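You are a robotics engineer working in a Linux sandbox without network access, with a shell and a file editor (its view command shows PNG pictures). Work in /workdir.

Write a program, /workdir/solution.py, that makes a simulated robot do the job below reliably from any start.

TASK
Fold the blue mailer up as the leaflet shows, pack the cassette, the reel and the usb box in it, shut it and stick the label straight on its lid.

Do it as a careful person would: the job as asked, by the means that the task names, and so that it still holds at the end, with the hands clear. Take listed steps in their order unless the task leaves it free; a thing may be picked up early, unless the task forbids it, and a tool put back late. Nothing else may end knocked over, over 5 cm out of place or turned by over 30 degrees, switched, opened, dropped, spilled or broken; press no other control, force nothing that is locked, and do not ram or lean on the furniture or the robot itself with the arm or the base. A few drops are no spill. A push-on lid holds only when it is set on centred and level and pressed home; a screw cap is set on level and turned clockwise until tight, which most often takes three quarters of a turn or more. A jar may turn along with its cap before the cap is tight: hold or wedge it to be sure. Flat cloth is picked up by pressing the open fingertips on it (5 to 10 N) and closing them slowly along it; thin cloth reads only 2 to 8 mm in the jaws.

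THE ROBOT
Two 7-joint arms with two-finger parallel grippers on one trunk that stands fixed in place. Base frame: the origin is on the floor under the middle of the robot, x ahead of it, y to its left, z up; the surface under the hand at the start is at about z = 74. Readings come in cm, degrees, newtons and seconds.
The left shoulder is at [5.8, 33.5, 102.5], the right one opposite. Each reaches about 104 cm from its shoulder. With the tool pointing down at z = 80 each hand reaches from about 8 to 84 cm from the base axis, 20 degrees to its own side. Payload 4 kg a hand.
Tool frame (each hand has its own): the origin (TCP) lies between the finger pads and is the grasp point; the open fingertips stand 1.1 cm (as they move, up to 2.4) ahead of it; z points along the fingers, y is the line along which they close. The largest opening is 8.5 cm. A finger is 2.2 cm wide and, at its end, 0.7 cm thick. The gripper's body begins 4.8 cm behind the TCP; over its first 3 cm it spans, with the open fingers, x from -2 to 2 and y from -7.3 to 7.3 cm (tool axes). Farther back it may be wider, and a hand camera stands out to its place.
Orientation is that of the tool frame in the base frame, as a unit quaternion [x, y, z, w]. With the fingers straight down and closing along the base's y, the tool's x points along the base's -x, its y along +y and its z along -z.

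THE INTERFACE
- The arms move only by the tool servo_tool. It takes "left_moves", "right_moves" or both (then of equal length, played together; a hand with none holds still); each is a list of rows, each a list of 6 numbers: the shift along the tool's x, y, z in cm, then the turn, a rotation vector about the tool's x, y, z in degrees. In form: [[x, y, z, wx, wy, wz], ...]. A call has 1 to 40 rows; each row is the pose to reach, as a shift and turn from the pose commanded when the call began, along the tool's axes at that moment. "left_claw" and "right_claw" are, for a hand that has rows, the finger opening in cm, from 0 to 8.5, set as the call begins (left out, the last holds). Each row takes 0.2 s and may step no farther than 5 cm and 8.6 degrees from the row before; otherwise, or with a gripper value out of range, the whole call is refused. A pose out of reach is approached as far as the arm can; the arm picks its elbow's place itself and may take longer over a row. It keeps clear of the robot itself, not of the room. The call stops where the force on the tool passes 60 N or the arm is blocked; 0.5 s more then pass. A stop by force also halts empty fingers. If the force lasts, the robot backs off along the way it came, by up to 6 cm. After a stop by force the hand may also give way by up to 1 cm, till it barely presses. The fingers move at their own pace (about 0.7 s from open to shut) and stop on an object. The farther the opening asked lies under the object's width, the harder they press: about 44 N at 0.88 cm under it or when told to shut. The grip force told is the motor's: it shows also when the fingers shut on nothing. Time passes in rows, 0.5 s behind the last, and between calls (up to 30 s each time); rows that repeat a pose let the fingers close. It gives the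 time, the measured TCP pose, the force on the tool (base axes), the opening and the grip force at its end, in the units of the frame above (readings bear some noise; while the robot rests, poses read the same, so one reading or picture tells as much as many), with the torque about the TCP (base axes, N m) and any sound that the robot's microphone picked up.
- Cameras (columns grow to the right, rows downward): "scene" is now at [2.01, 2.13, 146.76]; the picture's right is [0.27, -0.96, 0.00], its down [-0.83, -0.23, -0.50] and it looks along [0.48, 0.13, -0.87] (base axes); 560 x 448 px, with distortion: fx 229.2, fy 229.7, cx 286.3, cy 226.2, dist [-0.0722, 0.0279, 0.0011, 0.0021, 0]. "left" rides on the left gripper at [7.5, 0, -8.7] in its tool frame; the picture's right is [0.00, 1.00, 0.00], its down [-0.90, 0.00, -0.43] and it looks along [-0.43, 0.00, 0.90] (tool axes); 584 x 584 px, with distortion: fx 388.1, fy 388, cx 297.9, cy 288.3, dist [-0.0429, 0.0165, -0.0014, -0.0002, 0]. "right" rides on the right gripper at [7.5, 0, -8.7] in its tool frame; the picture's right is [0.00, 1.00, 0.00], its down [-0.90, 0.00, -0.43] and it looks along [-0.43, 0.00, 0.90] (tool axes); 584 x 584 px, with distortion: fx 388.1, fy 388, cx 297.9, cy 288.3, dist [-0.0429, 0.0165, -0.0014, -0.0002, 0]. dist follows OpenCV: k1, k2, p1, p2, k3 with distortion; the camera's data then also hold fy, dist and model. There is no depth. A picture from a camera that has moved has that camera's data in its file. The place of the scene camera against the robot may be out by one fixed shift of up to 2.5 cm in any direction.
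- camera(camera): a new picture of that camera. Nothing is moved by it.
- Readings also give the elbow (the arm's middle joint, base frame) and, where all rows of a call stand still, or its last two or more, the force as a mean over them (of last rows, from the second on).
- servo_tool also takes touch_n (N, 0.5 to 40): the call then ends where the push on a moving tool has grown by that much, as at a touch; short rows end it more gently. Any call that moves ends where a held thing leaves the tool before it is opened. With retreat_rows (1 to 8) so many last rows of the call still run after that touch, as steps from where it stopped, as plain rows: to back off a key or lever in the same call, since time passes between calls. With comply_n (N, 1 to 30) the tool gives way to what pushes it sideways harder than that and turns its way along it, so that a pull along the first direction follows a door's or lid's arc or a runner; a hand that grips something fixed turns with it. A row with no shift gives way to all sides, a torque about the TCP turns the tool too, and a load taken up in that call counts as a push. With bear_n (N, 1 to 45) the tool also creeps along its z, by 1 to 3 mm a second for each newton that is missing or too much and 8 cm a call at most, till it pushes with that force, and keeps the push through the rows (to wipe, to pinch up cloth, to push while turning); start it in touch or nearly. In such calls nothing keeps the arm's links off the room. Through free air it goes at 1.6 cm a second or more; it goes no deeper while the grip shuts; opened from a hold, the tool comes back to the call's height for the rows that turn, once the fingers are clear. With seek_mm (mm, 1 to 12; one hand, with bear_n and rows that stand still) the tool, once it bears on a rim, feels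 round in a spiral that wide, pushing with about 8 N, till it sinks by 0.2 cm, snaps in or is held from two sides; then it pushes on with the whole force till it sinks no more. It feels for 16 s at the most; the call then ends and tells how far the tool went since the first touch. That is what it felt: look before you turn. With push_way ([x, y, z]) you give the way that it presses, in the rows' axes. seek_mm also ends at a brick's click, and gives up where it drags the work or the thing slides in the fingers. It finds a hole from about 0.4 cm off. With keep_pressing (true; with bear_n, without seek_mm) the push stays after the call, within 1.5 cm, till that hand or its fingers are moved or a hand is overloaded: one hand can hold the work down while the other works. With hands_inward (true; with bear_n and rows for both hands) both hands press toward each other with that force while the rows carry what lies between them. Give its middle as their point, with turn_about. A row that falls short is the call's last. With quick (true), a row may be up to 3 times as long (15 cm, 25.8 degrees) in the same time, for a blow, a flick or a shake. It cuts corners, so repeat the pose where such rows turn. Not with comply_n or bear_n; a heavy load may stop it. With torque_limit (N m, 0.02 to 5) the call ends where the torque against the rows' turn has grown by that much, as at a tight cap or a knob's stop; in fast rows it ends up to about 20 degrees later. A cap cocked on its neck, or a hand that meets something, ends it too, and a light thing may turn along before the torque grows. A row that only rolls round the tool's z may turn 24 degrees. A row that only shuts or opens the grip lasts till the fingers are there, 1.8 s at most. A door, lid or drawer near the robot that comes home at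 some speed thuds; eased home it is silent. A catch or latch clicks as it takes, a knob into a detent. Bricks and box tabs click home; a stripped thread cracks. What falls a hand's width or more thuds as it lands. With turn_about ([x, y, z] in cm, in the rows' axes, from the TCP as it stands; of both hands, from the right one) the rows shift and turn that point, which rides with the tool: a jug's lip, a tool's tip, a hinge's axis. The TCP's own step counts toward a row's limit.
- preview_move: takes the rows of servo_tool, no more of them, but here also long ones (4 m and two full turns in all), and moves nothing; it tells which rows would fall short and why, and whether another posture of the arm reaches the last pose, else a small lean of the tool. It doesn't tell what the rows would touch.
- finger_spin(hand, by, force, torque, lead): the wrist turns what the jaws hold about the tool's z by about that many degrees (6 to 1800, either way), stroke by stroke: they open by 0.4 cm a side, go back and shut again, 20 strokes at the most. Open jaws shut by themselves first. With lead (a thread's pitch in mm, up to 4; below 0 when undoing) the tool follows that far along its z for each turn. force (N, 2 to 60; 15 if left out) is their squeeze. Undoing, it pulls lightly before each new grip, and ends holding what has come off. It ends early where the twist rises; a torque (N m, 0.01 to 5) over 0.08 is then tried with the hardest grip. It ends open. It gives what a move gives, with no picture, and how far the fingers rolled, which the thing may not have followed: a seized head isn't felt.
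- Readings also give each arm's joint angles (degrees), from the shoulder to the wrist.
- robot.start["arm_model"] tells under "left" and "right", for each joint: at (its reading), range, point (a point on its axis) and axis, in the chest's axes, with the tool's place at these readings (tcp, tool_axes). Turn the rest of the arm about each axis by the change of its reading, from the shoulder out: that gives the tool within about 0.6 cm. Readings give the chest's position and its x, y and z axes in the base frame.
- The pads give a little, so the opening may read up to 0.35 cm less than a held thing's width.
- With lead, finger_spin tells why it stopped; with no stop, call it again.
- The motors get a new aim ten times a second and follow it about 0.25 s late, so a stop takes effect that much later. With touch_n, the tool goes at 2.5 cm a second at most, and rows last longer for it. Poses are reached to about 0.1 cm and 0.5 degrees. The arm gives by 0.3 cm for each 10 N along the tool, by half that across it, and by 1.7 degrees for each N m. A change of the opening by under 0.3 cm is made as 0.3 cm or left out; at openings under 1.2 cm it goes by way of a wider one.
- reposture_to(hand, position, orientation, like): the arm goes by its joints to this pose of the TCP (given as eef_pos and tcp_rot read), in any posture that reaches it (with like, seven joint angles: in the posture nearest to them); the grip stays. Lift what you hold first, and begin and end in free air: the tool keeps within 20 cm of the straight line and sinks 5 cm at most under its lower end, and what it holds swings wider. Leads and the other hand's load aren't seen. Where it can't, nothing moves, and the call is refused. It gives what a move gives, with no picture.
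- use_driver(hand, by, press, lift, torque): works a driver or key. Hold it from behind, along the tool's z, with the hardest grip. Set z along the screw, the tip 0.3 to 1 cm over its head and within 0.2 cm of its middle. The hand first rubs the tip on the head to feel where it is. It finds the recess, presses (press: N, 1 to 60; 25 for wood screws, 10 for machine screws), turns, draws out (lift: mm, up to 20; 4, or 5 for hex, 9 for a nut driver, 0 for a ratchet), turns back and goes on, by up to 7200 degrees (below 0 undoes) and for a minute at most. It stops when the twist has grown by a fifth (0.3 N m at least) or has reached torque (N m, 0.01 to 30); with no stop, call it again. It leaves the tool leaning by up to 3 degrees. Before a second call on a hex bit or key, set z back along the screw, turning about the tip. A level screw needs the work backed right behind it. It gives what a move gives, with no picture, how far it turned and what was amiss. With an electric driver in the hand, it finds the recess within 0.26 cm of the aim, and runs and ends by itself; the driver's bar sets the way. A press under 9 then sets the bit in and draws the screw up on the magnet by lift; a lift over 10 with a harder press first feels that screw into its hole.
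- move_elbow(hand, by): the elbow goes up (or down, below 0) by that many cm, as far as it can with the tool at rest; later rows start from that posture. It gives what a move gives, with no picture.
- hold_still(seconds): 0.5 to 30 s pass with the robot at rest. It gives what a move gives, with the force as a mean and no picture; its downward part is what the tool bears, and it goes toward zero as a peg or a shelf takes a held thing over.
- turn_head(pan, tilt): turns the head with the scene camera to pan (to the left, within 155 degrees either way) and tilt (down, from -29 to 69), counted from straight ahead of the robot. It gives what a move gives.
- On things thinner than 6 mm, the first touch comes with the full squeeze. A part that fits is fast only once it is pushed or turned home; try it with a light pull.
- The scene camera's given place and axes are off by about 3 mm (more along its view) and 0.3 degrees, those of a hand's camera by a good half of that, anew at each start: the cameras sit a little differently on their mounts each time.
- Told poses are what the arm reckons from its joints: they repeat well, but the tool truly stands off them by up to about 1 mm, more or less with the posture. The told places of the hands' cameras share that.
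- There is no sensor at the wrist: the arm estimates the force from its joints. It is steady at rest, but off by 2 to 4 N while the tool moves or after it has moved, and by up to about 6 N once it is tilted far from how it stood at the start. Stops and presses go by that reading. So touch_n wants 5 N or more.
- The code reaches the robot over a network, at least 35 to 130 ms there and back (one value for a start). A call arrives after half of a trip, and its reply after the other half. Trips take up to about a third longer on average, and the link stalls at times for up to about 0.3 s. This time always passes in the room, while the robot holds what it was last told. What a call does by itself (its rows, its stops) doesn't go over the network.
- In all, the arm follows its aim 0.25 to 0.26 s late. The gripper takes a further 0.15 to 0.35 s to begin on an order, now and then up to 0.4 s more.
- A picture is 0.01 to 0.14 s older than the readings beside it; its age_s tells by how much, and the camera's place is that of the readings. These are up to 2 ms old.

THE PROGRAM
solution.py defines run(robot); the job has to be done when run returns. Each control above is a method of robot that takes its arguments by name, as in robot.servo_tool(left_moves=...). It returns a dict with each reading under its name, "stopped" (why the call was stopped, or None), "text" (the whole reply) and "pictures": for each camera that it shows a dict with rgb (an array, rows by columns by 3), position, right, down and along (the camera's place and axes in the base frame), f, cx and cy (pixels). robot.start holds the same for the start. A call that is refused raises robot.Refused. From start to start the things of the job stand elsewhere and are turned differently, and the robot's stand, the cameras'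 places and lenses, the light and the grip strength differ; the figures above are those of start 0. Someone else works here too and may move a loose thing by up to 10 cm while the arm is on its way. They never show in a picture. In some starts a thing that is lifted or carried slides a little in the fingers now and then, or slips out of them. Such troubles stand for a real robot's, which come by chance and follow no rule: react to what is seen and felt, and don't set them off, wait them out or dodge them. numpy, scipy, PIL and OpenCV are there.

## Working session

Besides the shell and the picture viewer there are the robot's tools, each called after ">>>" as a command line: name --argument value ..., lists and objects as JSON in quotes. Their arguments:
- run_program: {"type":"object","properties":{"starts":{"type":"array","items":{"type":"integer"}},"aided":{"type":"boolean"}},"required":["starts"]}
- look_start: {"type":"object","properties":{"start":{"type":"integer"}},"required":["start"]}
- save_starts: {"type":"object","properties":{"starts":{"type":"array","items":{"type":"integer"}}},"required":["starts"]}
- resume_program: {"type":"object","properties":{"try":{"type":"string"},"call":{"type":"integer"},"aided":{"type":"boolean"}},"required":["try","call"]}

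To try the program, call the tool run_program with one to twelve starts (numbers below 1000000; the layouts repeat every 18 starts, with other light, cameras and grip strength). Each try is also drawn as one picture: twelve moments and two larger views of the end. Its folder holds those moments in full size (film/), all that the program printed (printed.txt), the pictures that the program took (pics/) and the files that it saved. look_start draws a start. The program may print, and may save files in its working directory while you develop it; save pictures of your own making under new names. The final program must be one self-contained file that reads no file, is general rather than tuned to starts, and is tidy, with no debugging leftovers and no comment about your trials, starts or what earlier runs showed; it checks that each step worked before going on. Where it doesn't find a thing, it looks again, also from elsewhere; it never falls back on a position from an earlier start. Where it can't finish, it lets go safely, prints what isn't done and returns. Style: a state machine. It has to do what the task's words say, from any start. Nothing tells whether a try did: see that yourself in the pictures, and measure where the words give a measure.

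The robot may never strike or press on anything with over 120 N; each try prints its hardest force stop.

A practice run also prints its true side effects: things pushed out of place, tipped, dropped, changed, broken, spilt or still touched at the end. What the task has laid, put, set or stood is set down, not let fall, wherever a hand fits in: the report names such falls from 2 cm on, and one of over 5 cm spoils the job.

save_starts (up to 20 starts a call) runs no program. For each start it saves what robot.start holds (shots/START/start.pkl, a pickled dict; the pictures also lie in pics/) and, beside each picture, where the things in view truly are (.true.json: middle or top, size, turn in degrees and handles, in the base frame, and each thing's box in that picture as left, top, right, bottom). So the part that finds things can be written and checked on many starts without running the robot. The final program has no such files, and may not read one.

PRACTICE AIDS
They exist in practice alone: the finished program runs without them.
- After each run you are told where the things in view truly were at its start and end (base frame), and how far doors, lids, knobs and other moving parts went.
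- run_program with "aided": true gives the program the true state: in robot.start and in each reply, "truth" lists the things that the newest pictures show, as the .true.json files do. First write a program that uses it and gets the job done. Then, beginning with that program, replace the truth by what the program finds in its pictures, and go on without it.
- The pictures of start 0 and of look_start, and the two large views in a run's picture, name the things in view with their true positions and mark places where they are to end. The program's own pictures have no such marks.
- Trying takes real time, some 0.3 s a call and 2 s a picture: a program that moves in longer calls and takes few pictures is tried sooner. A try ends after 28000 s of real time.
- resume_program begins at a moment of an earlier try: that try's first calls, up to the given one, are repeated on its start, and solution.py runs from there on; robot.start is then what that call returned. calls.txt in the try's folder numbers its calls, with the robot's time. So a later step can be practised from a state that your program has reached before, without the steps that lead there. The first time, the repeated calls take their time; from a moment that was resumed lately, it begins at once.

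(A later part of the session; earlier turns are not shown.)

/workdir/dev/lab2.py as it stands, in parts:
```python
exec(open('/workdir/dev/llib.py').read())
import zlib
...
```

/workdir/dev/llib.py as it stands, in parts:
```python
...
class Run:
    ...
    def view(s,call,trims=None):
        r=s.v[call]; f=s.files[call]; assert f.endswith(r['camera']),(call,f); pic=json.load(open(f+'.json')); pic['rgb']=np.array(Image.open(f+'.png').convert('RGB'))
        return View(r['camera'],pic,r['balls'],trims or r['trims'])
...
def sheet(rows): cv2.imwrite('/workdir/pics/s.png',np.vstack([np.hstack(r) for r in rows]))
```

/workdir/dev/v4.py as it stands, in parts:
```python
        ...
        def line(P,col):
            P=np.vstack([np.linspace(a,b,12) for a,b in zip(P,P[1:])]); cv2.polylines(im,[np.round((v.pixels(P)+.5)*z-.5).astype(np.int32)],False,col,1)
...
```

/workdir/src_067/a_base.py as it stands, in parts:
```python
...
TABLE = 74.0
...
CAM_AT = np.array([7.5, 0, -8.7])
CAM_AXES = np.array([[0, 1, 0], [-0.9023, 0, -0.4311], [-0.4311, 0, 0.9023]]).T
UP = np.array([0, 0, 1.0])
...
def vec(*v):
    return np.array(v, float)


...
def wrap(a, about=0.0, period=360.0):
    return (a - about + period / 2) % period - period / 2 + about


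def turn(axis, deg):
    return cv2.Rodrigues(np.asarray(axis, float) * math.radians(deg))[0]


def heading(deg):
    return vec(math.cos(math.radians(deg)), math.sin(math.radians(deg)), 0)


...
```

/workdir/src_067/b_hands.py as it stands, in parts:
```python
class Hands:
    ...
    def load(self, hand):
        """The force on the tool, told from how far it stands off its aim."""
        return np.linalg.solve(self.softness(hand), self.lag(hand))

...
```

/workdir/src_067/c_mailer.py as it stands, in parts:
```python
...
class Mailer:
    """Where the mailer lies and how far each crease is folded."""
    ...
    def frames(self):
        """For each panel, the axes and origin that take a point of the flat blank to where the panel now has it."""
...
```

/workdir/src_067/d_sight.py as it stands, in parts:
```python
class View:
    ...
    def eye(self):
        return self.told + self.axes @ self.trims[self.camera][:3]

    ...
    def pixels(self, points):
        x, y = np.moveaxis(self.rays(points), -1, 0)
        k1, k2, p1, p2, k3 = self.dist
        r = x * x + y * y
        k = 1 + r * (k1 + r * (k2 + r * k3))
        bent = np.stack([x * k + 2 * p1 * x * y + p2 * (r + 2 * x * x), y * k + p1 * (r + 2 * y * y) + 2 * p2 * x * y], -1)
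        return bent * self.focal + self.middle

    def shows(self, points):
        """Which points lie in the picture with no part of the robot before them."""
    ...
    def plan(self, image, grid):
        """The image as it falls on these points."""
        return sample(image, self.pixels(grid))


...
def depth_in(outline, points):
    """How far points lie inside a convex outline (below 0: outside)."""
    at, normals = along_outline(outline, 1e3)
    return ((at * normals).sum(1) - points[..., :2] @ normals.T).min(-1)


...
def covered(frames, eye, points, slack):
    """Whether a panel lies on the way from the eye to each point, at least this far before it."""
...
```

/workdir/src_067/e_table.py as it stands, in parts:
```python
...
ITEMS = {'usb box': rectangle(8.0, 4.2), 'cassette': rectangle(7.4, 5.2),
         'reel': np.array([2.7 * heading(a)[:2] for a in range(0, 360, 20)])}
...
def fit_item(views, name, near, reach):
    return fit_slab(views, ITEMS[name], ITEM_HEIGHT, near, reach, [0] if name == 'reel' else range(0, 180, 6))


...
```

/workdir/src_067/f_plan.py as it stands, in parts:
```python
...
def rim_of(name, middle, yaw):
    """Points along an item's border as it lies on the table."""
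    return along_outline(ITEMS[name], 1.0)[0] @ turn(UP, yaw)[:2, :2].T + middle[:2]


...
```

```bash
cd /workdir/runs; for s in 72 76 89; do echo == $s; grep -nE "^(ITEMS|FAILED|STATE [0-9]+ (arrange|pack|tuck))" 067_start$s/log.txt | cut -c1-170 | head -30; done
cat > /workdir/dev/pk1.py <<'E'
exec(open('/workdir/dev/llib.py').read())
r=Run(sys.argv[1]); lo,hi=int(sys.argv[2]),int(sys.argv[3]); ims=[]
for c in sorted(r.v):
    if lo<=c<=hi:
        v=r.view(c); im=v.rgb[...,::-1].astype(np.uint8).copy()
        for n in ITEMS:
            t=r.v[c]['T'].get(n)
            if t:
                P=np.c_[ITEMS[n],np.zeros(len(ITEMS[n]))]@turn(UP,t['yaw']).T+vec(*t['centre'])+0.8*UP
                cv2.polylines(im,[np.round(v.pixels(P)).astype(np.int32)],True,(0,255,0),1)
        im=cv2.resize(im,(480,420)); cv2.putText(im,f"{c} {r.v[c]['by']}",(5,20),0,0.6,(0,0,255),2); ims.append(im)
while len(ims)%4: ims.append(ims[0]*0)
sheet([ims[i:i+4] for i in range(0,len(ims),4)][:3])
E
python3 /workdir/dev/pk1.py 067_start72 249 301
```

```text
== 72
12:STATE 1 arrange call 15 t 27
20:ITEMS reel:40.8,-22.4,6(off -0.1,-0.1,0) cassette:72.3,-25.6,92(off -0.0,0.0,-1) UB:55.4,-14.8,44(off -0.1,0.0,0)
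21:STATE 2 arrange call 26 t 42
33:STATE 3 arrange call 38 t 62
46:STATE 4 arrange call 52 t 88
52:STATE 5 arrange call 57 t 104
64:STATE 6 arrange call 72 t 130
245:STATE 38 pack call 249 t 575
253:ITEMS cassette:72.5,-27.5,0(off -0.1,0.1,0) reel:35.1,-24.5,0(off -0.1,-0.0,0) UB:66.3,-22.0,177(off -2.8,2.0,-87)
254:STATE 39 pack call 263 t 595
256:FAILED the usb box is no longer where it was
273:STATE 41 pack call 279 t 624
286:ITEMS cassette:72.5,-27.4,0(off -0.1,-0.0,-0) reel:35.1,-24.5,0(off -0.1,0.0,0)
289:STATE 42 pack call 301 t 650
300:STATE 43 pack call 311 t 675
311:STATE 44 pack call 324 t 699
312:STATE 45 tuck call 324 t 699
326:STATE 46 tuck call 339 t 732
== 76
13:STATE 1 arrange call 16 t 39
21:ITEMS cassette:32.7,-35.8,128(off -0.1,-0.2,-1) reel:57.1,-27.9,2(off -0.1,-0.1,0) UB:68.3,-29.2,170(off -0.0,-0.1,1)
22:STATE 2 arrange call 27 t 53
28:FAILED the right hand was stopped: stopped in row 9 (right hand): the held thing left the tool; the commanded pose is now the measured one
44:STATE 4 arrange call 46 t 78
52:ITEMS cassette:32.7,-35.8,128(off -0.1,-0.2,-1) reel:58.7,-31.0,2(off -0.1,-0.1,0) UB:68.4,-29.2,169(off -0.1,-0.1,2)
53:STATE 5 arrange call 60 t 92
59:STATE 6 arrange call 64 t 108
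65:STATE 7 arrange call 71 t 129
77:STATE 8 arrange call 86 t 150
89:STATE 9 arrange call 99 t 171
267:STATE 41 pack call 273 t 609
284:ITEMS cassette:32.6,-35.9,128(off -0.0,-0.1,-1) reel:62.1,-39.0,6(off -0.1,-0.0,-0)
287:STATE 42 pack call 302 t 649
300:STATE 43 pack call 314 t 682
311:STATE 44 pack call 327 t 707
312:STATE 45 tuck call 327 t 707
326:STATE 46 tuck call 342 t 741
== 89
12:STATE 1 arrange call 15 t 26
20:ITEMS reel:52.9,-30.1,2(off -0.0,-0.0,0) UB:73.4,-26.1,133(off -0.1,0.1,1) cassette:78.1,-17.0,7(off 0.2,0.1,-1)
21:STATE 2 arrange call 26 t 41
33:STATE 3 arrange call 38 t 62
45:STATE 4 arrange call 51 t 83
58:STATE 5 arrange call 65 t 109
64:STATE 6 arrange call 70 t 126
77:STATE 7 arrange call 86 t 159
248:STATE 39 pack call 253 t 585
264:ITEMS UB:73.5,-34.2,2(off 0.1,-0.2,-2) reel:63.9,-32.5,2(off 0.0,0.0,-0) cassette:78.4,-35.4,0(off -14.5,10.5,0)
265:STATE 40 pack call 278 t 616
279:STATE 41 pack call 291 t 644
281:FAILED the cassette lies out of the fingers' reach
298:STATE 43 pack call 310 t 671
299:FAILED the cassette lies out of the fingers' reach
314:STATE 45 pack call 325 t 689
315:FAILED the cassette lies out of the fingers' reach
330:STATE 47 pack call 340 t 708
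331:FAILED the cassette lies out of the fingers' reach
346:STATE 49 pack call 355 t 726
347:FAILED the cassette lies out of the fingers' reach
362:STATE 51 pack call 370 t 744
363:FAILED the cassette lies out of the fingers' reach
```

View /workdir/pics/s.png

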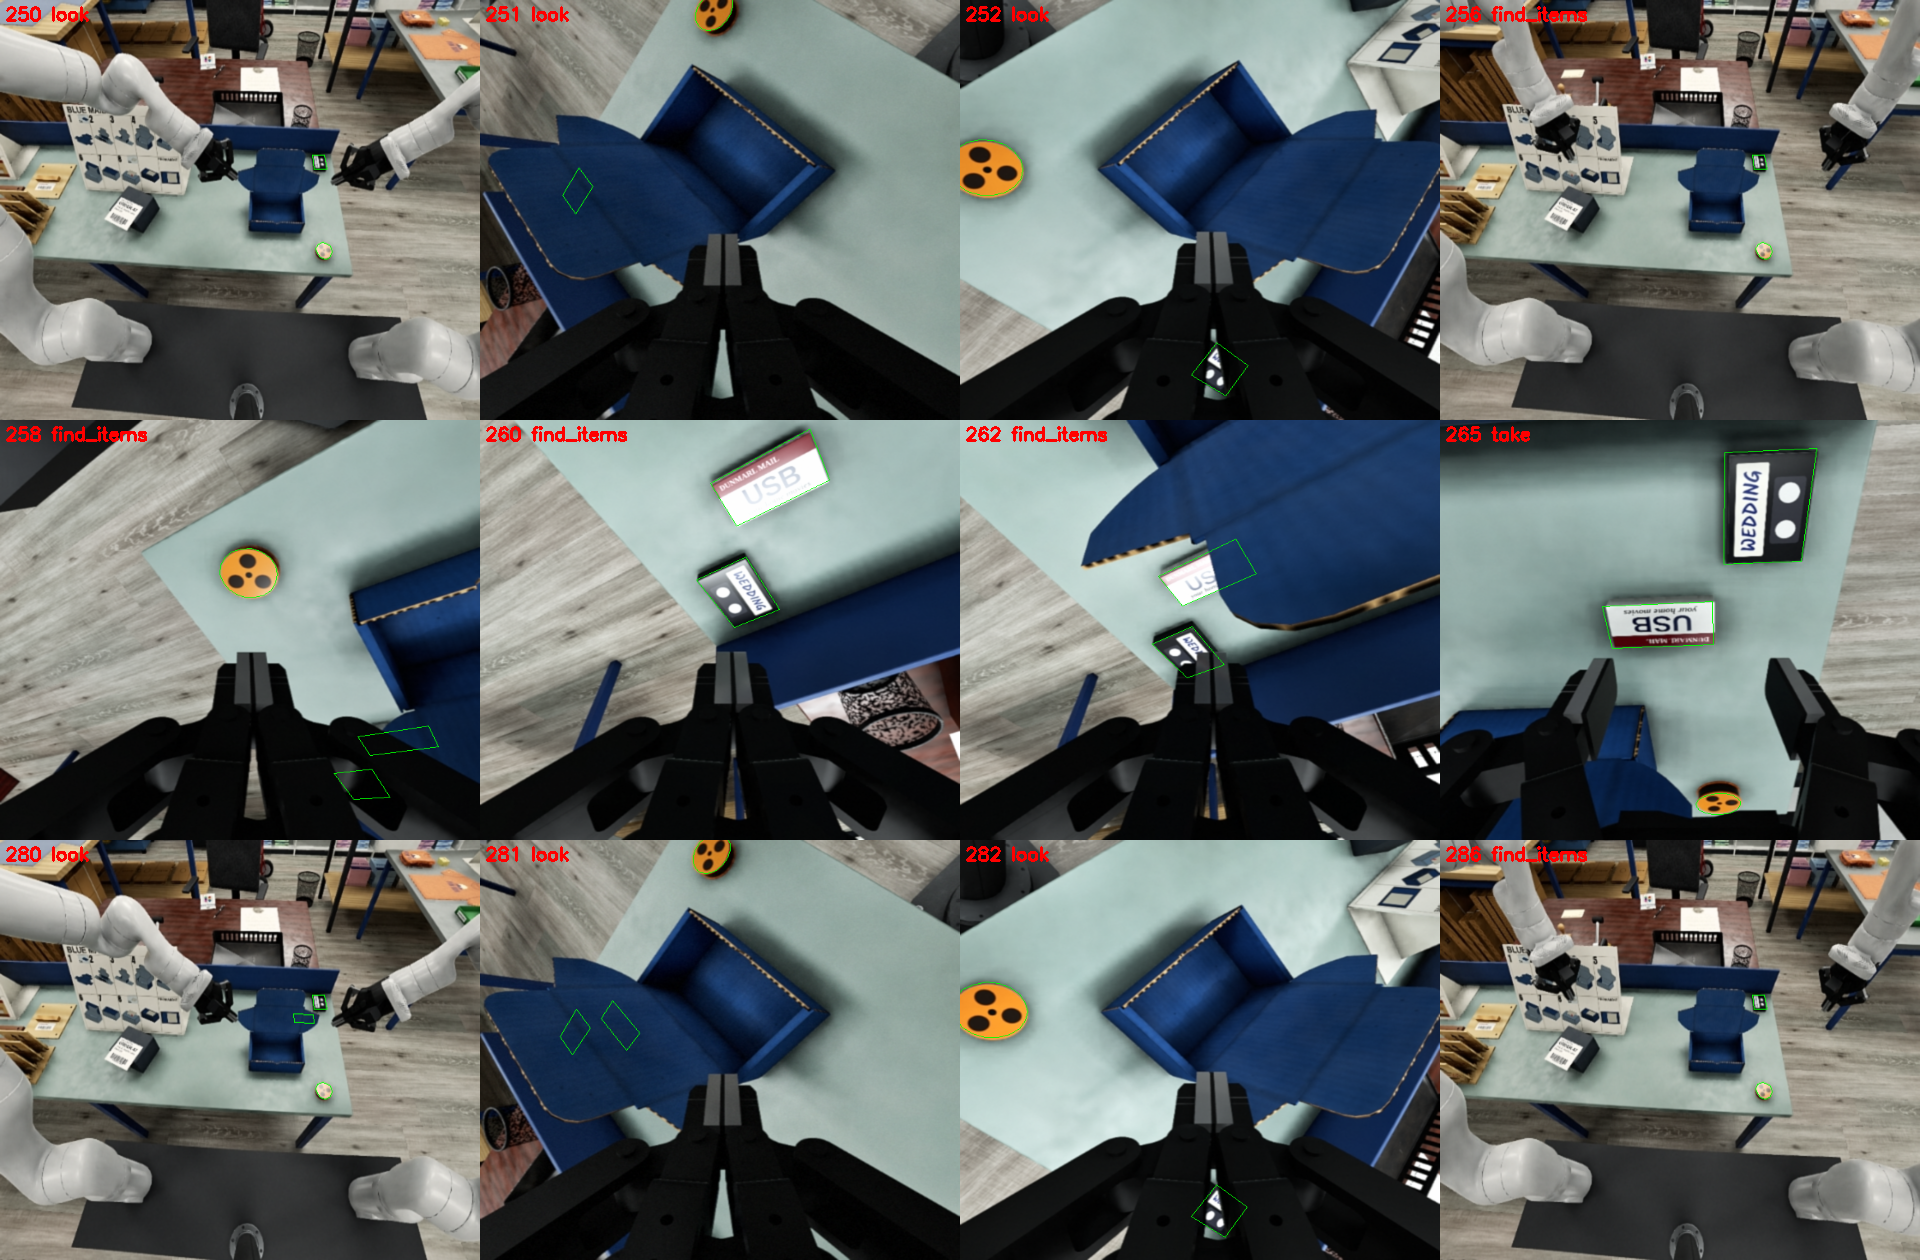

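```bash
cd /workdir; cat > /workdir/dev/pk2.py <<'E'
exec(open('/workdir/dev/llib.py').read())
ims=[]
for name,calls in (('067_start76',range(274,303)),('067_start89',range(254,279))):
  r=Run(name); k=0
  for c in sorted(r.v):
    if c in calls and r.v[c]['by']!='look':
        v=r.view(c); im=v.rgb[...,::-1].astype(np.uint8).copy()
        for n in ITEMS:
            t=r.v[c]['T'].get(n)
            if t:
                P=np.c_[ITEMS[n],np.zeros(len(ITEMS[n]))]@turn(UP,t['yaw']).T+vec(*t['centre'])+0.8*UP
                cv2.polylines(im,[np.round(v.pixels(P)).astype(np.int32)],True,(0,255,0),1)
        im=cv2.resize(im,(320,290)); cv2.putText(im,f"{name[-2:]} {c} {r.v[c]['by']}",(5,20),0,0.6,(0,0,255),2); ims.append(im)
while len(ims)%6: ims.append(ims[0]*0)
sheet([ims[i:i+6] for i in range(0,len(ims),6)][:4])
E
python3 dev/pk2.py; cp pics/s.png pics/s1.png
cat > /workdir/dev/pk3.py <<'E'
exec(open('/workdir/dev/llib.py').read())
rows={n:[] for n in ITEMS}
for d in sorted(glob.glob('/workdir/runs/067*')+glob.glob('/workdir/runs/061*')):
  r=Run(os.path.basename(d))
  for n in ITEMS:
    best=None
    for c in sorted(r.v):
      t=r.v[c]['T'].get(n)
      if t and r.v[c]['by']=='find_items' and r.v[c]['camera']=='right':
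        v=r.view(c); top=vec(*t['centre'])+0.8*UP; uv=v.pixels(top); e=np.linalg.norm(uv-(292,190))
        if best is None or e<best[0]: best=(e,v,top,t['yaw'])
        if e<40: break
    g=np.stack(np.meshgrid(np.arange(-5,5,.125),np.arange(-4,4,.125),[0.]),-1)[:,:,0]
    rows[n].append(best[1].plan(best[1].rgb,g@turn(UP,best[3]).T+best[2])[...,::-1].astype(np.uint8) if best else np.zeros((64,80,3),np.uint8))
sheet(list(rows.values()))
E
python3 dev/pk3.py
```

```text
(no output)
```

View /workdir/pics/s1.png

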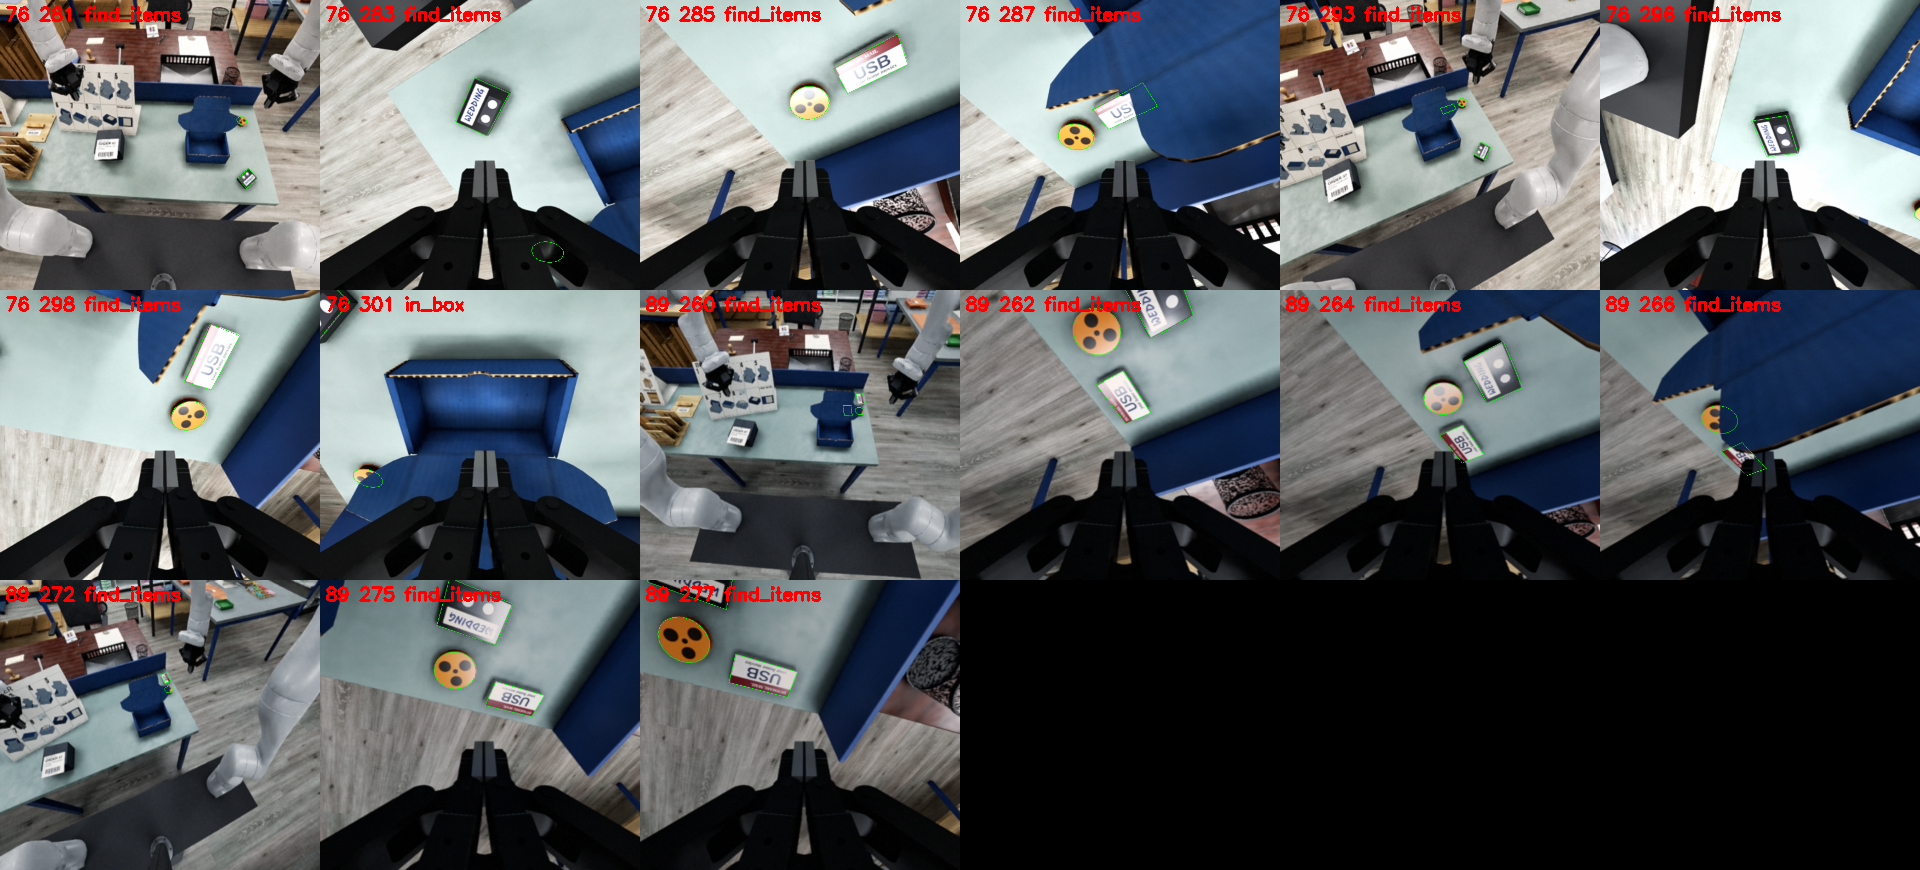

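View /workdir/pics/s.png

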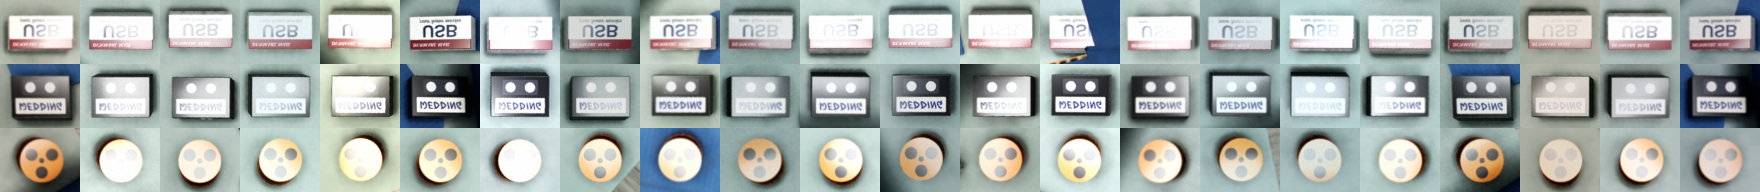

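```bash
cd /workdir; cat src/c_mailer.py | sed -n 1,93p | grep -n "def \|class " ; cat > /workdir/dev/pk4.py <<'E'
exec(open('/workdir/dev/llib.py').read())
# collect hand views taken for items, with the mailer at that time and all items' true places
out=[]
for d in sorted(glob.glob('/workdir/runs/067*')+glob.glob('/workdir/runs/061*')+glob.glob('/workdir/runs/048*')):
    try: r=Run(os.path.basename(d))
    except Exception as e: print(d,e); continue
    S=r.d['states']; T={}
    for c in sorted(r.v):
        T.update({n:t for n,t in r.v[c]['T'].items() if n in ITEMS})
        if r.v[c]['by'] in('find_items','take','in_box'):
            st=[s for s in S if s['call']<c][-1]
            out.append(dict(run=r.name,call=c,by=r.v[c]['by'],camera=r.v[c]['camera'],mailer=st['mailer'],T=dict(T),fresh=[n for n in r.v[c]['T'] if n in ITEMS],state=st['state'][0],table=st['table']))
pickle.dump(out,open('/tmp/itemviews.pkl','wb')); print(Counter((o['by'],o['camera'],o['state']) for o in out))
E
python3 dev/pk4.py
```

```text
6:def mailer_panels():
8:    def strip(x, y0, y1):
34:class Mailer:
37:    def __init__(self, x, y, yaw, folds=None):
43:    def folded(self, folds):
46:    def frames(self):
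56:    def frame(self, panel='base'):
59:    def point(self, x, y, z=0.0, panel='base'):
63:    def tool(self, lean_x, lean_y, camera=-90):
66:    def tip_at(self, x, y, z, R, opening=0.0):
70:    def way(self, x, y, z=0.0):
73:    def face_push(self, panel, x, y, R, gap=0.0, tip=None):
79:    def edge_push(self, panel, x, y, along, R, overlap, gap=0.0, opening=0.0):
Counter({('find_items', 'right', 'arrange'): 140, ('take', 'right', 'arrange'): 90, ('find_items', 'right', 'pack'): 83, ('find_items', 'scene', 'arrange'): 50, ('take', 'right', 'pack'): 50, ('find_items', 'scene', 'pack'): 24, ('take', 'right', 'recover'): 2, ('in_box', 'right', 'pack'): 2})
```

```bash
cd /workdir; cat > /workdir/dev/pk5.py <<'E'
exec(open('/workdir/dev/llib.py').read())
O=pickle.load(open('/tmp/itemviews.pkl','rb')); runs={}; res=[]
part=int(sys.argv[1])
for o in [o for o in O if o['camera']=='right' and o['by']!='take'][part::2]:
    r=runs.setdefault(o['run'],None) or Run(o['run']); runs[o['run']]=r
    v=r.view(o['call']); M=Mailer(*o['mailer']); F=M.frames()
    d=v.axes@CAM_AXES.T@vec(-0.26,0,0.966); aim=v.eye+d*(TABLE+1.6-v.eye[2])/d[2]
    tr={n:vec(*t['centre'])+0.8*UP for n,t in o['T'].items()}
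    for n in ITEMS:
        if n in o['fresh']:
            rim=np.c_[rim_of(n,tr[n],o['T'][n]['yaw']),]; rim=np.c_[rim,np.full(len(rim),tr[n][2])]
            vis=(v.shows(rim)&~covered(F,v.eye,rim,0.5)).mean()
            if vis>0.95 and np.linalg.norm(tr[n]-aim)<8:
                for m in ITEMS:
                    mid,yaw,s=fit_item([v],m,tr[n],1.5); res.append(dict(kind='true' if m==n else 'wrong',run=o['run'],call=o['call'],name=m,mid=mid,yaw=yaw,s=s,err=np.linalg.norm(mid-tr[n])))
        for dx,dy in (-6,-6),(6,-6),(-6,6),(6,6):
            mid,yaw,s=fit_item([v],n,aim+(dx,dy,0),4.5)
            if all(np.linalg.norm((mid-t)[:2])>3.5 for t in tr.values()): res.append(dict(kind='false',run=o['run'],call=o['call'],name=n,mid=mid,yaw=yaw,s=s))
pickle.dump(res,open(f'/tmp/fits{part}.pkl','wb'))
E
(timeout 560 python3 dev/pk5.py 0 & timeout 560 python3 dev/pk5.py 1; wait); python3 - <<'E'
import pickle,numpy as np
R=sum((pickle.load(open(f'/tmp/fits{k}.pkl','rb')) for k in (0,1)),[])
for n in 'usb box','cassette','reel':
    for k in 'true','wrong','false':
        s=np.array([r['s'] for r in R if r['name']==n and r['kind']==k]); print(n,k,len(s),np.percentile(s,[0,2,10,50,90,98,100]).round(2))
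E
```

```text
usb box true 66 [0.35 0.37 0.38 0.42 0.48 0.5  0.53]
usb box wrong 142 [0.1  0.11 0.12 0.2  0.43 0.49 0.52]
usb box false 621 [0.01 0.08 0.14 0.21 0.3  0.35 0.43]
cassette true 66 [0.3  0.37 0.39 0.46 0.54 0.57 0.57]
cassette wrong 142 [0.12 0.13 0.15 0.25 0.35 0.37 0.39]
cassette false 637 [0.01 0.09 0.14 0.21 0.29 0.35 0.42]
reel true 76 [0.12 0.36 0.49 0.55 0.61 0.62 0.63]
reel wrong 132 [0.14 0.15 0.17 0.19 0.24 0.26 0.27]
reel false 629 [0.   0.04 0.07 0.11 0.19 0.25 0.27]
```

```bash
cd /workdir; cat > /workdir/dev/pk6.py <<'E'
exec(open('/workdir/dev/llib.py').read())
R=sum((pickle.load(open(f'/tmp/fits{k}.pkl','rb')) for k in (0,1)),[]); runs={}; cache={}
g=np.stack(np.meshgrid(np.arange(-4.5,4.5,.05)+.025,np.arange(-3,3,.05)+.025,[0.]),-1)[:,:,0]
for f in sorted(R,key=lambda f:(f['run'],f['call'])):
    if f['run'] not in runs: runs[f['run']]=Run(f['run'])
    k=f['run'],f['call']
    if k not in cache: cache={k:runs[f['run']].view(f['call'])}
    v=cache[k]; f['patch']=cv2.resize(v.plan(v.rgb,g@turn(UP,f['yaw']).T+f['mid']),None,fx=.5,fy=.5,interpolation=cv2.INTER_AREA).astype(np.uint8)
pickle.dump(R,open('/tmp/fitsP.pkl','wb'))
ims=[]
for n in ITEMS:
    P=[f['patch'].astype(float) for f in R if f['kind']=='true' and f['name']==n]
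    P=[p if p[12:30,15:75,1].mean()>p[30:48,15:75,1].mean() else p[::-1,::-1] for p in P]
    ims.append(cv2.resize(np.mean(P,0)[...,::-1].astype(np.uint8),None,fx=6,fy=6,interpolation=cv2.INTER_NEAREST))
    for k in range(-4,5): cv2.line(ims[-1],(270+60*k,0),(270+60*k,360),(0,255,0),1); cv2.line(ims[-1],(0,180+60*k),(540,180+60*k),(0,255,0),1)
sheet([ims])
E
python3 dev/pk6.py
```

```text
(no output)
```

View /workdir/pics/s.png

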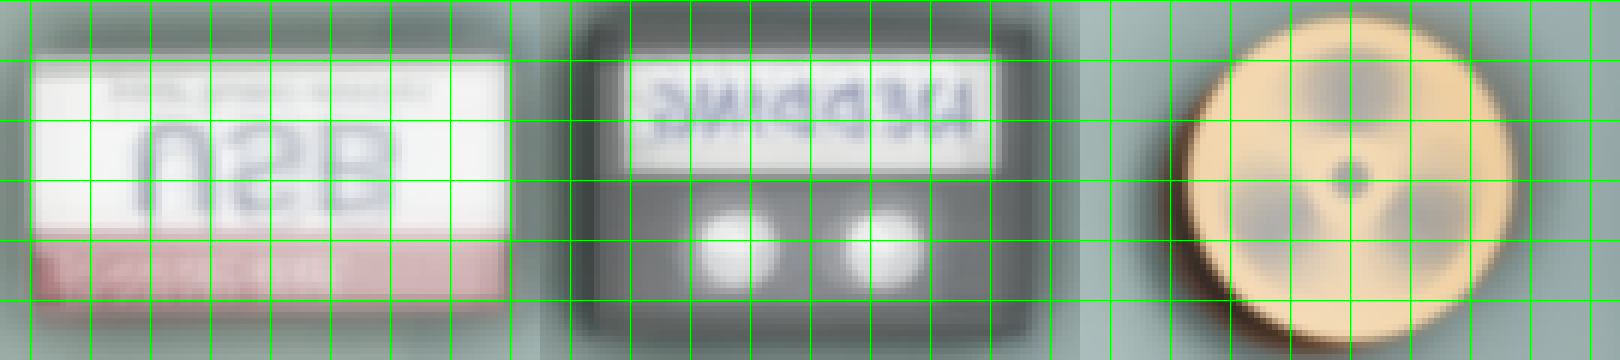

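```bash
cd /workdir; cat > /workdir/dev/pk7.py <<'E'
exec(open('/workdir/dev/llib.py').read())
R=pickle.load(open('/tmp/fitsP.pkl','rb'))
x,y=np.meshgrid(np.arange(-4.5,4.5,.1)+.05,np.arange(-3,3,.1)+.05); pts=np.stack([x,y],-1)
PR={'usb box':((1,-1,0),lambda x,y:y>0.9,(0,180)),
    'cassette':((1,1,0),lambda x,y:((abs(x)<3.1)&(abs(y+1.08)<0.98))|(np.hypot(abs(x)-1.25,y-1.15)<0.7),(0,180)),
    'reel':((-1,0,0),lambda x,y:np.any([np.hypot(x-1.5*heading(a)[0],y-1.5*heading(a)[1])<0.75 for a in (0,120,240)],0),range(0,120,10))}
for f in R:
    tint,mark,turns=PR[f['name']]; ins=depth_in(ITEMS[f['name']],pts)>0.25; val=f['patch'][ins].astype(float)@tint
    A=np.c_[pts[ins],np.ones(ins.sum())]; flat=lambda v:v-A@np.linalg.lstsq(A,v,rcond=None)[0]
    best=best2=-1
    for a in turns:
        q=pts[ins]@turn(UP,a)[:2,:2]; m=mark(*q.T).astype(float)
        best=max(best,np.corrcoef(val+np.random.randn(len(val))*0.5,m)[0,1]); best2=max(best2,np.corrcoef(flat(val)+np.random.randn(len(val))*0.5,flat(m))[0,1])
    f['n1'],f['n2']=best,best2
for key in 'n1','n2':
  for n in ITEMS:
    for k in 'true','wrong','false':
        s=np.array([r[key] for r in R if r['name']==n and r['kind']==k]); p=np.array([r[key]*r['s'] for r in R if r['name']==n and r['kind']==k]); print(key,n,k,np.percentile(s,[0,2,10,50,90,98,100]).round(2),'| prod',np.percentile(p,[0,2,10,90,98,100]).round(2))
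bad=sorted([r for r in R if r['kind']=='true'],key=lambda r:r['n2']*r['s'])[:10]+sorted([r for r in R if r['kind']!='true'],key=lambda r:-r['n2']*r['s'])[:10]
for r in bad: print(r['kind'],r['run'],r['call'],r['name'],round(r['s'],2),round(r['n2'],2),end='; ')
sheet([[cv2.resize(r['patch'][...,::-1],None,fx=2,fy=2) for r in bad[i:i+10]] for i in (0,10)])
E
python3 dev/pk7.py
```

```text
n1 usb box true [0.33 0.41 0.52 0.79 0.93 0.94 0.97] | prod [0.13 0.17 0.21 0.4  0.46 0.48]
n1 usb box wrong [-0.12 -0.07 -0.03  0.09  0.24  0.33  0.4 ] | prod [-0.06 -0.02 -0.01  0.07  0.12  0.14]
n1 usb box false [-0.22 -0.09  0.01  0.22  0.68  0.81  0.98] | prod [-0.06 -0.02  0.    0.15  0.22  0.29]
n1 cassette true [0.26 0.27 0.36 0.58 0.88 0.91 0.91] | prod [0.1  0.11 0.15 0.44 0.47 0.49]
n1 cassette wrong [-0.08 -0.04  0.06  0.21  0.41  0.49  0.52] | prod [-0.02 -0.01  0.01  0.13  0.17  0.18]
n1 cassette false [-0.23 -0.13 -0.05  0.24  0.47  0.54  0.6 ] | prod [-0.07 -0.03 -0.01  0.1   0.14  0.22]
n1 reel true [0.24 0.39 0.61 0.81 0.89 0.91 0.92] | prod [0.03 0.16 0.32 0.51 0.53 0.57]
n1 reel wrong [-0.17 -0.13 -0.07  0.05  0.16  0.19  0.22] | prod [-0.03 -0.02 -0.01  0.04  0.04  0.05]
n1 reel false [-0.05 -0.03  0.    0.1   0.24  0.31  0.41] | prod [-0.01 -0.    0.    0.03  0.05  0.08]
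n2 usb box true [0.01 0.09 0.35 0.63 0.84 0.86 0.92] | prod [0.   0.04 0.15 0.36 0.42 0.43]
n2 usb box wrong [-0.54 -0.45 -0.2  -0.05  0.15  0.23  0.26] | prod [-0.18 -0.15 -0.07  0.03  0.07  0.11]
n2 usb box false [-0.61 -0.41 -0.18  0.06  0.34  0.63  0.95] | prod [-0.21 -0.11 -0.04  0.08  0.15  0.23]
n2 cassette true [0.29 0.32 0.47 0.65 0.87 0.89 0.9 ] | prod [0.16 0.17 0.2  0.43 0.47 0.47]
n2 cassette wrong [-0.12 -0.11  0.02  0.18  0.29  0.34  0.4 ] | prod [-0.04 -0.03  0.    0.07  0.1   0.14]
n2 cassette false [-0.28 -0.17 -0.08  0.14  0.33  0.43  0.5 ] | prod [-0.09 -0.04 -0.02  0.07  0.1   0.13]
n2 reel true [0.31 0.42 0.65 0.85 0.9  0.92 0.92] | prod [0.04 0.2  0.33 0.52 0.55 0.57]
n2 reel wrong [-0.17 -0.14 -0.07  0.05  0.19  0.21  0.26] | prod [-0.03 -0.03 -0.01  0.04  0.05  0.06]
n2 reel false [-0.08 -0.05  0.01  0.14  0.31  0.38  0.44] | prod [-0.01 -0.01  0.    0.04  0.08  0.1 ]
true 061_start49 296 usb box 0.39 0.01; true 061_start64 284 usb box 0.42 0.01; true 048_start53 130 reel 0.12 0.31; true 061_start56 279 usb box 0.41 0.27; true 067_start81 26 usb box 0.37 0.31; true 048_start52 24 usb box 0.44 0.29; true 061_start62 68 usb box 0.37 0.35; true 061_start56 25 usb box 0.38 0.37; true 048_start52 144 usb box 0.46 0.33; true 048_start56 25 usb box 0.39 0.4; false 067_start89 266 usb box 0.26 0.88; false 067_start75 25 usb box 0.31 0.72; false 067_start73 319 usb box 0.23 0.95; false 067_start83 268 usb box 0.36 0.57; false 067_start78 243 usb box 0.25 0.78; false 067_start83 21 usb box 0.26 0.69; false 067_start72 23 usb box 0.27 0.66; false 067_start81 24 usb box 0.26 0.65; false 061_start56 277 usb box 0.23 0.72; false 067_start83 23 usb box 0.22 0.74; 
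```

View /workdir/pics/s.png

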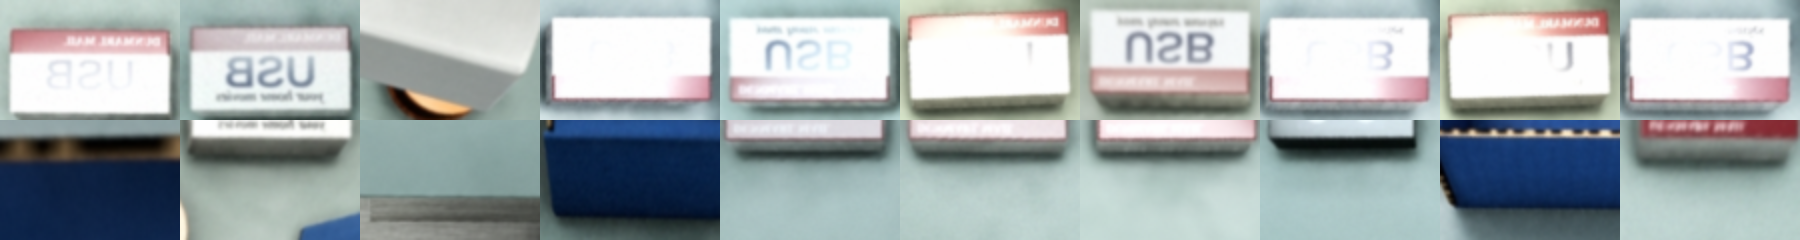

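```bash
cd /workdir; cat > /workdir/dev/pk8.py <<'E'
exec(open('/workdir/dev/pk7.py').read().split("for key in 'n1'")[0])
import zlib
O={(o['run'],o['call']):o for o in pickle.load(open('/tmp/itemviews.pkl','rb'))}; runs={}; cache={}
for f in sorted(R,key=lambda f:(f['run'],f['call'])):
    if f['run'] not in runs: runs[f['run']]=Run(f['run'])
    k=f['run'],f['call']
    if k not in cache: cache={k:runs[f['run']].view(f['call'])}
    v=cache[k]; o=O[k]; tb=pickle.loads(zlib.decompress(o['table'])); M=Mailer(*o['mailer'])
    rim=rim_of(f['name'],f['mid'],f['yaw']); rim3=np.c_[rim,np.full(len(rim),f['mid'][2])]
    f['edge']=min(rim[:,0].min()-tb['near'],rim[:,1].min()-tb['right'],tb['far']-rim[:,0].max())
    f['blue']=v.plan(v.blue,(f['mid']+(rim3-f['mid'])*np.linspace(.1,.9,5)[:,None,None])).mean()
    f['vis']=(v.shows(rim3)&~covered(M.frames(),v.eye,rim3,0.5)).mean()
    f['over']=max([depth_in(ITEMS[n],(rim3-vec(*t['centre']))@turn(UP,t['yaw'])).max() for n,t in o['T'].items()]+[-9])
    del f['patch']
pickle.dump(R,open('/tmp/fitsQ.pkl','wb'))
E
python3 dev/pk8.py; cat > /tmp/q.py <<'E'
import pickle,numpy as np
R=pickle.load(open('/tmp/fitsQ.pkl','rb'))
for key in 'edge','blue': print(key,np.percentile([r[key] for r in R if r['kind']=='true'],[0,2,10,50,90,98,100]).round(2))
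for w in 0,0.2,0.3,0.4:
  for n in 'usb box','cassette','reel':
    sc=lambda r:r['s']+w*r['n1']-0.5*r['blue']
    t=[sc(r) for r in R if r['name']==n and r['kind']=='true' and r['s']>0.13]; wr=[sc(r) for r in R if r['name']==n and r['kind']=='wrong']
    fa=[sc(r) for r in R if r['name']==n and r['kind']=='false']; fb=[sc(r) for r in R if r['name']==n and r['kind']=='false' and r['over']<0 and r['edge']>-0.5]
    print(w,n,'true',np.percentile(t,[0,5,50]).round(2),'wrong',np.percentile(wr,[90,100]).round(2),'false',np.percentile(fa,[98,100]).round(2),'excl',np.percentile(fb,[98,100]).round(2))
E
python3 /tmp/q.py
```

```text
edge [ 1.04  1.08  1.65  4.66 10.73 17.03 19.24]
blue [0.   0.   0.   0.   0.01 0.03 0.04]
0 usb box true [0.35 0.37 0.42] wrong [0.43 0.51] false [0.32 0.37] excl [0.31 0.33]
0 cassette true [0.3  0.38 0.46] wrong [0.35 0.39] false [0.31 0.42] excl [0.29 0.32]
0 reel true [0.29 0.48 0.55] wrong [0.24 0.27] false [0.19 0.21] excl [0.19 0.21]
0.2 usb box true [0.46 0.49 0.58] wrong [0.45 0.52] false [0.42 0.49] excl [0.4  0.49]
0.2 cassette true [0.43 0.46 0.59] wrong [0.42 0.46] false [0.39 0.52] excl [0.36 0.41]
0.2 reel true [0.39 0.62 0.7 ] wrong [0.26 0.3 ] false [0.21 0.23] excl [0.21 0.23]
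0.3 usb box true [0.49 0.54 0.66] wrong [0.46 0.53] false [0.49 0.58] excl [0.47 0.58]
0.3 cassette true [0.46 0.49 0.65] wrong [0.45 0.5 ] false [0.43 0.57] excl [0.42 0.46]
0.3 reel true [0.44 0.68 0.78] wrong [0.27 0.32] false [0.22 0.26] excl [0.22 0.25]
0.4 usb box true [0.52 0.59 0.75] wrong [0.47 0.56] false [0.56 0.67] excl [0.54 0.67]
0.4 cassette true [0.49 0.54 0.7 ] wrong [0.5  0.56] false [0.47 0.63] excl [0.47 0.5 ]
0.4 reel true [0.5  0.73 0.86] wrong [0.29 0.33] false [0.25 0.3 ] excl [0.23 0.28]
```

```bash
cd /workdir; cat > /workdir/dev/pk9.py <<'E'
exec(open('/workdir/dev/llib.py').read())
R=pickle.load(open('/tmp/fitsQ.pkl','rb'))
for n in ITEMS: print(n,'find err',np.percentile([r['err'] for r in R if r['kind']=='true' and r['name']==n and r['s']>.13],[50,90,98,100]).round(2))
O=pickle.load(open('/tmp/itemviews.pkl','rb')); runs={}; E={n:[] for n in ITEMS}
for o in [o for o in O if o['by']=='take' and o['camera']=='right']:
    if o['run'] not in runs: runs[o['run']]=Run(o['run'])
    r=runs[o['run']]; v=r.view(o['call']); A=v.axes@CAM_AXES.T; tcp=v.told-A@CAM_AT+13*A[:,2]
    if not o['fresh']: continue
    n=min(o['fresh'],key=lambda n:np.linalg.norm(vec(*o['T'][n]['centre'])-tcp)); t=o['T'][n]; top=vec(*t['centre'])+0.8*UP
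    if np.linalg.norm((top-tcp)[:2])>2.5: print('far',o['run'],o['call'],n); continue
    m,yaw,s=fit_item([v],n,top+(0.3,-0.3,0),0.9); d=(m-top)@turn(UP,t['yaw']); E[n].append((abs(d[0]),abs(d[1]),abs(wrap(yaw-t['yaw'],0,180))*(n!='reel'),s,v.pixels(top)[1]))
for n,e in E.items(): print(n,len(e)); print(np.percentile(e,[0,5,50,90,100],0).round(2).T)
E
python3 dev/pk9.py
```

```text
usb box find err [0.17 0.42 0.58 0.64]
cassette find err [0.18 0.56 0.68 0.73]
reel find err [0.09 0.17 0.19 0.21]
far 067_start72 265 usb box
far 067_start89 296 reel
usb box 51
[[0.0000e+00 0.0000e+00 8.0000e-02 1.8000e-01 2.3000e-01]
 [0.0000e+00 0.0000e+00 4.0000e-02 1.2000e-01 1.7000e-01]
 [0.0000e+00 0.0000e+00 2.5000e-01 7.5000e-01 7.5000e-01]
 [3.9000e-01 4.3000e-01 4.7000e-01 5.8000e-01 6.0000e-01]
 [2.3706e+02 2.4160e+02 2.4606e+02 2.4977e+02 2.5122e+02]]
cassette 47
[[0.0000e+00 2.0000e-02 1.3000e-01 4.6000e-01 9.7000e-01]
 [0.0000e+00 1.0000e-02 7.0000e-02 2.6000e-01 5.1000e-01]
 [0.0000e+00 0.0000e+00 2.5000e-01 1.2500e+00 2.2500e+00]
 [3.7000e-01 3.9000e-01 4.7000e-01 6.2000e-01 6.5000e-01]
 [2.4088e+02 2.4249e+02 2.4758e+02 2.5114e+02 2.5883e+02]]
reel 42
[[0.0000e+00 1.0000e-02 5.0000e-02 1.2000e-01 1.4000e-01]
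 [0.0000e+00 1.0000e-02 5.0000e-02 1.3000e-01 2.3000e-01]
 [0.0000e+00 0.0000e+00 0.0000e+00 0.0000e+00 0.0000e+00]
 [4.5000e-01 4.9000e-01 5.2000e-01 5.7000e-01 6.8000e-01]
 [2.4184e+02 2.4270e+02 2.4617e+02 2.5001e+02 2.5125e+02]]
```

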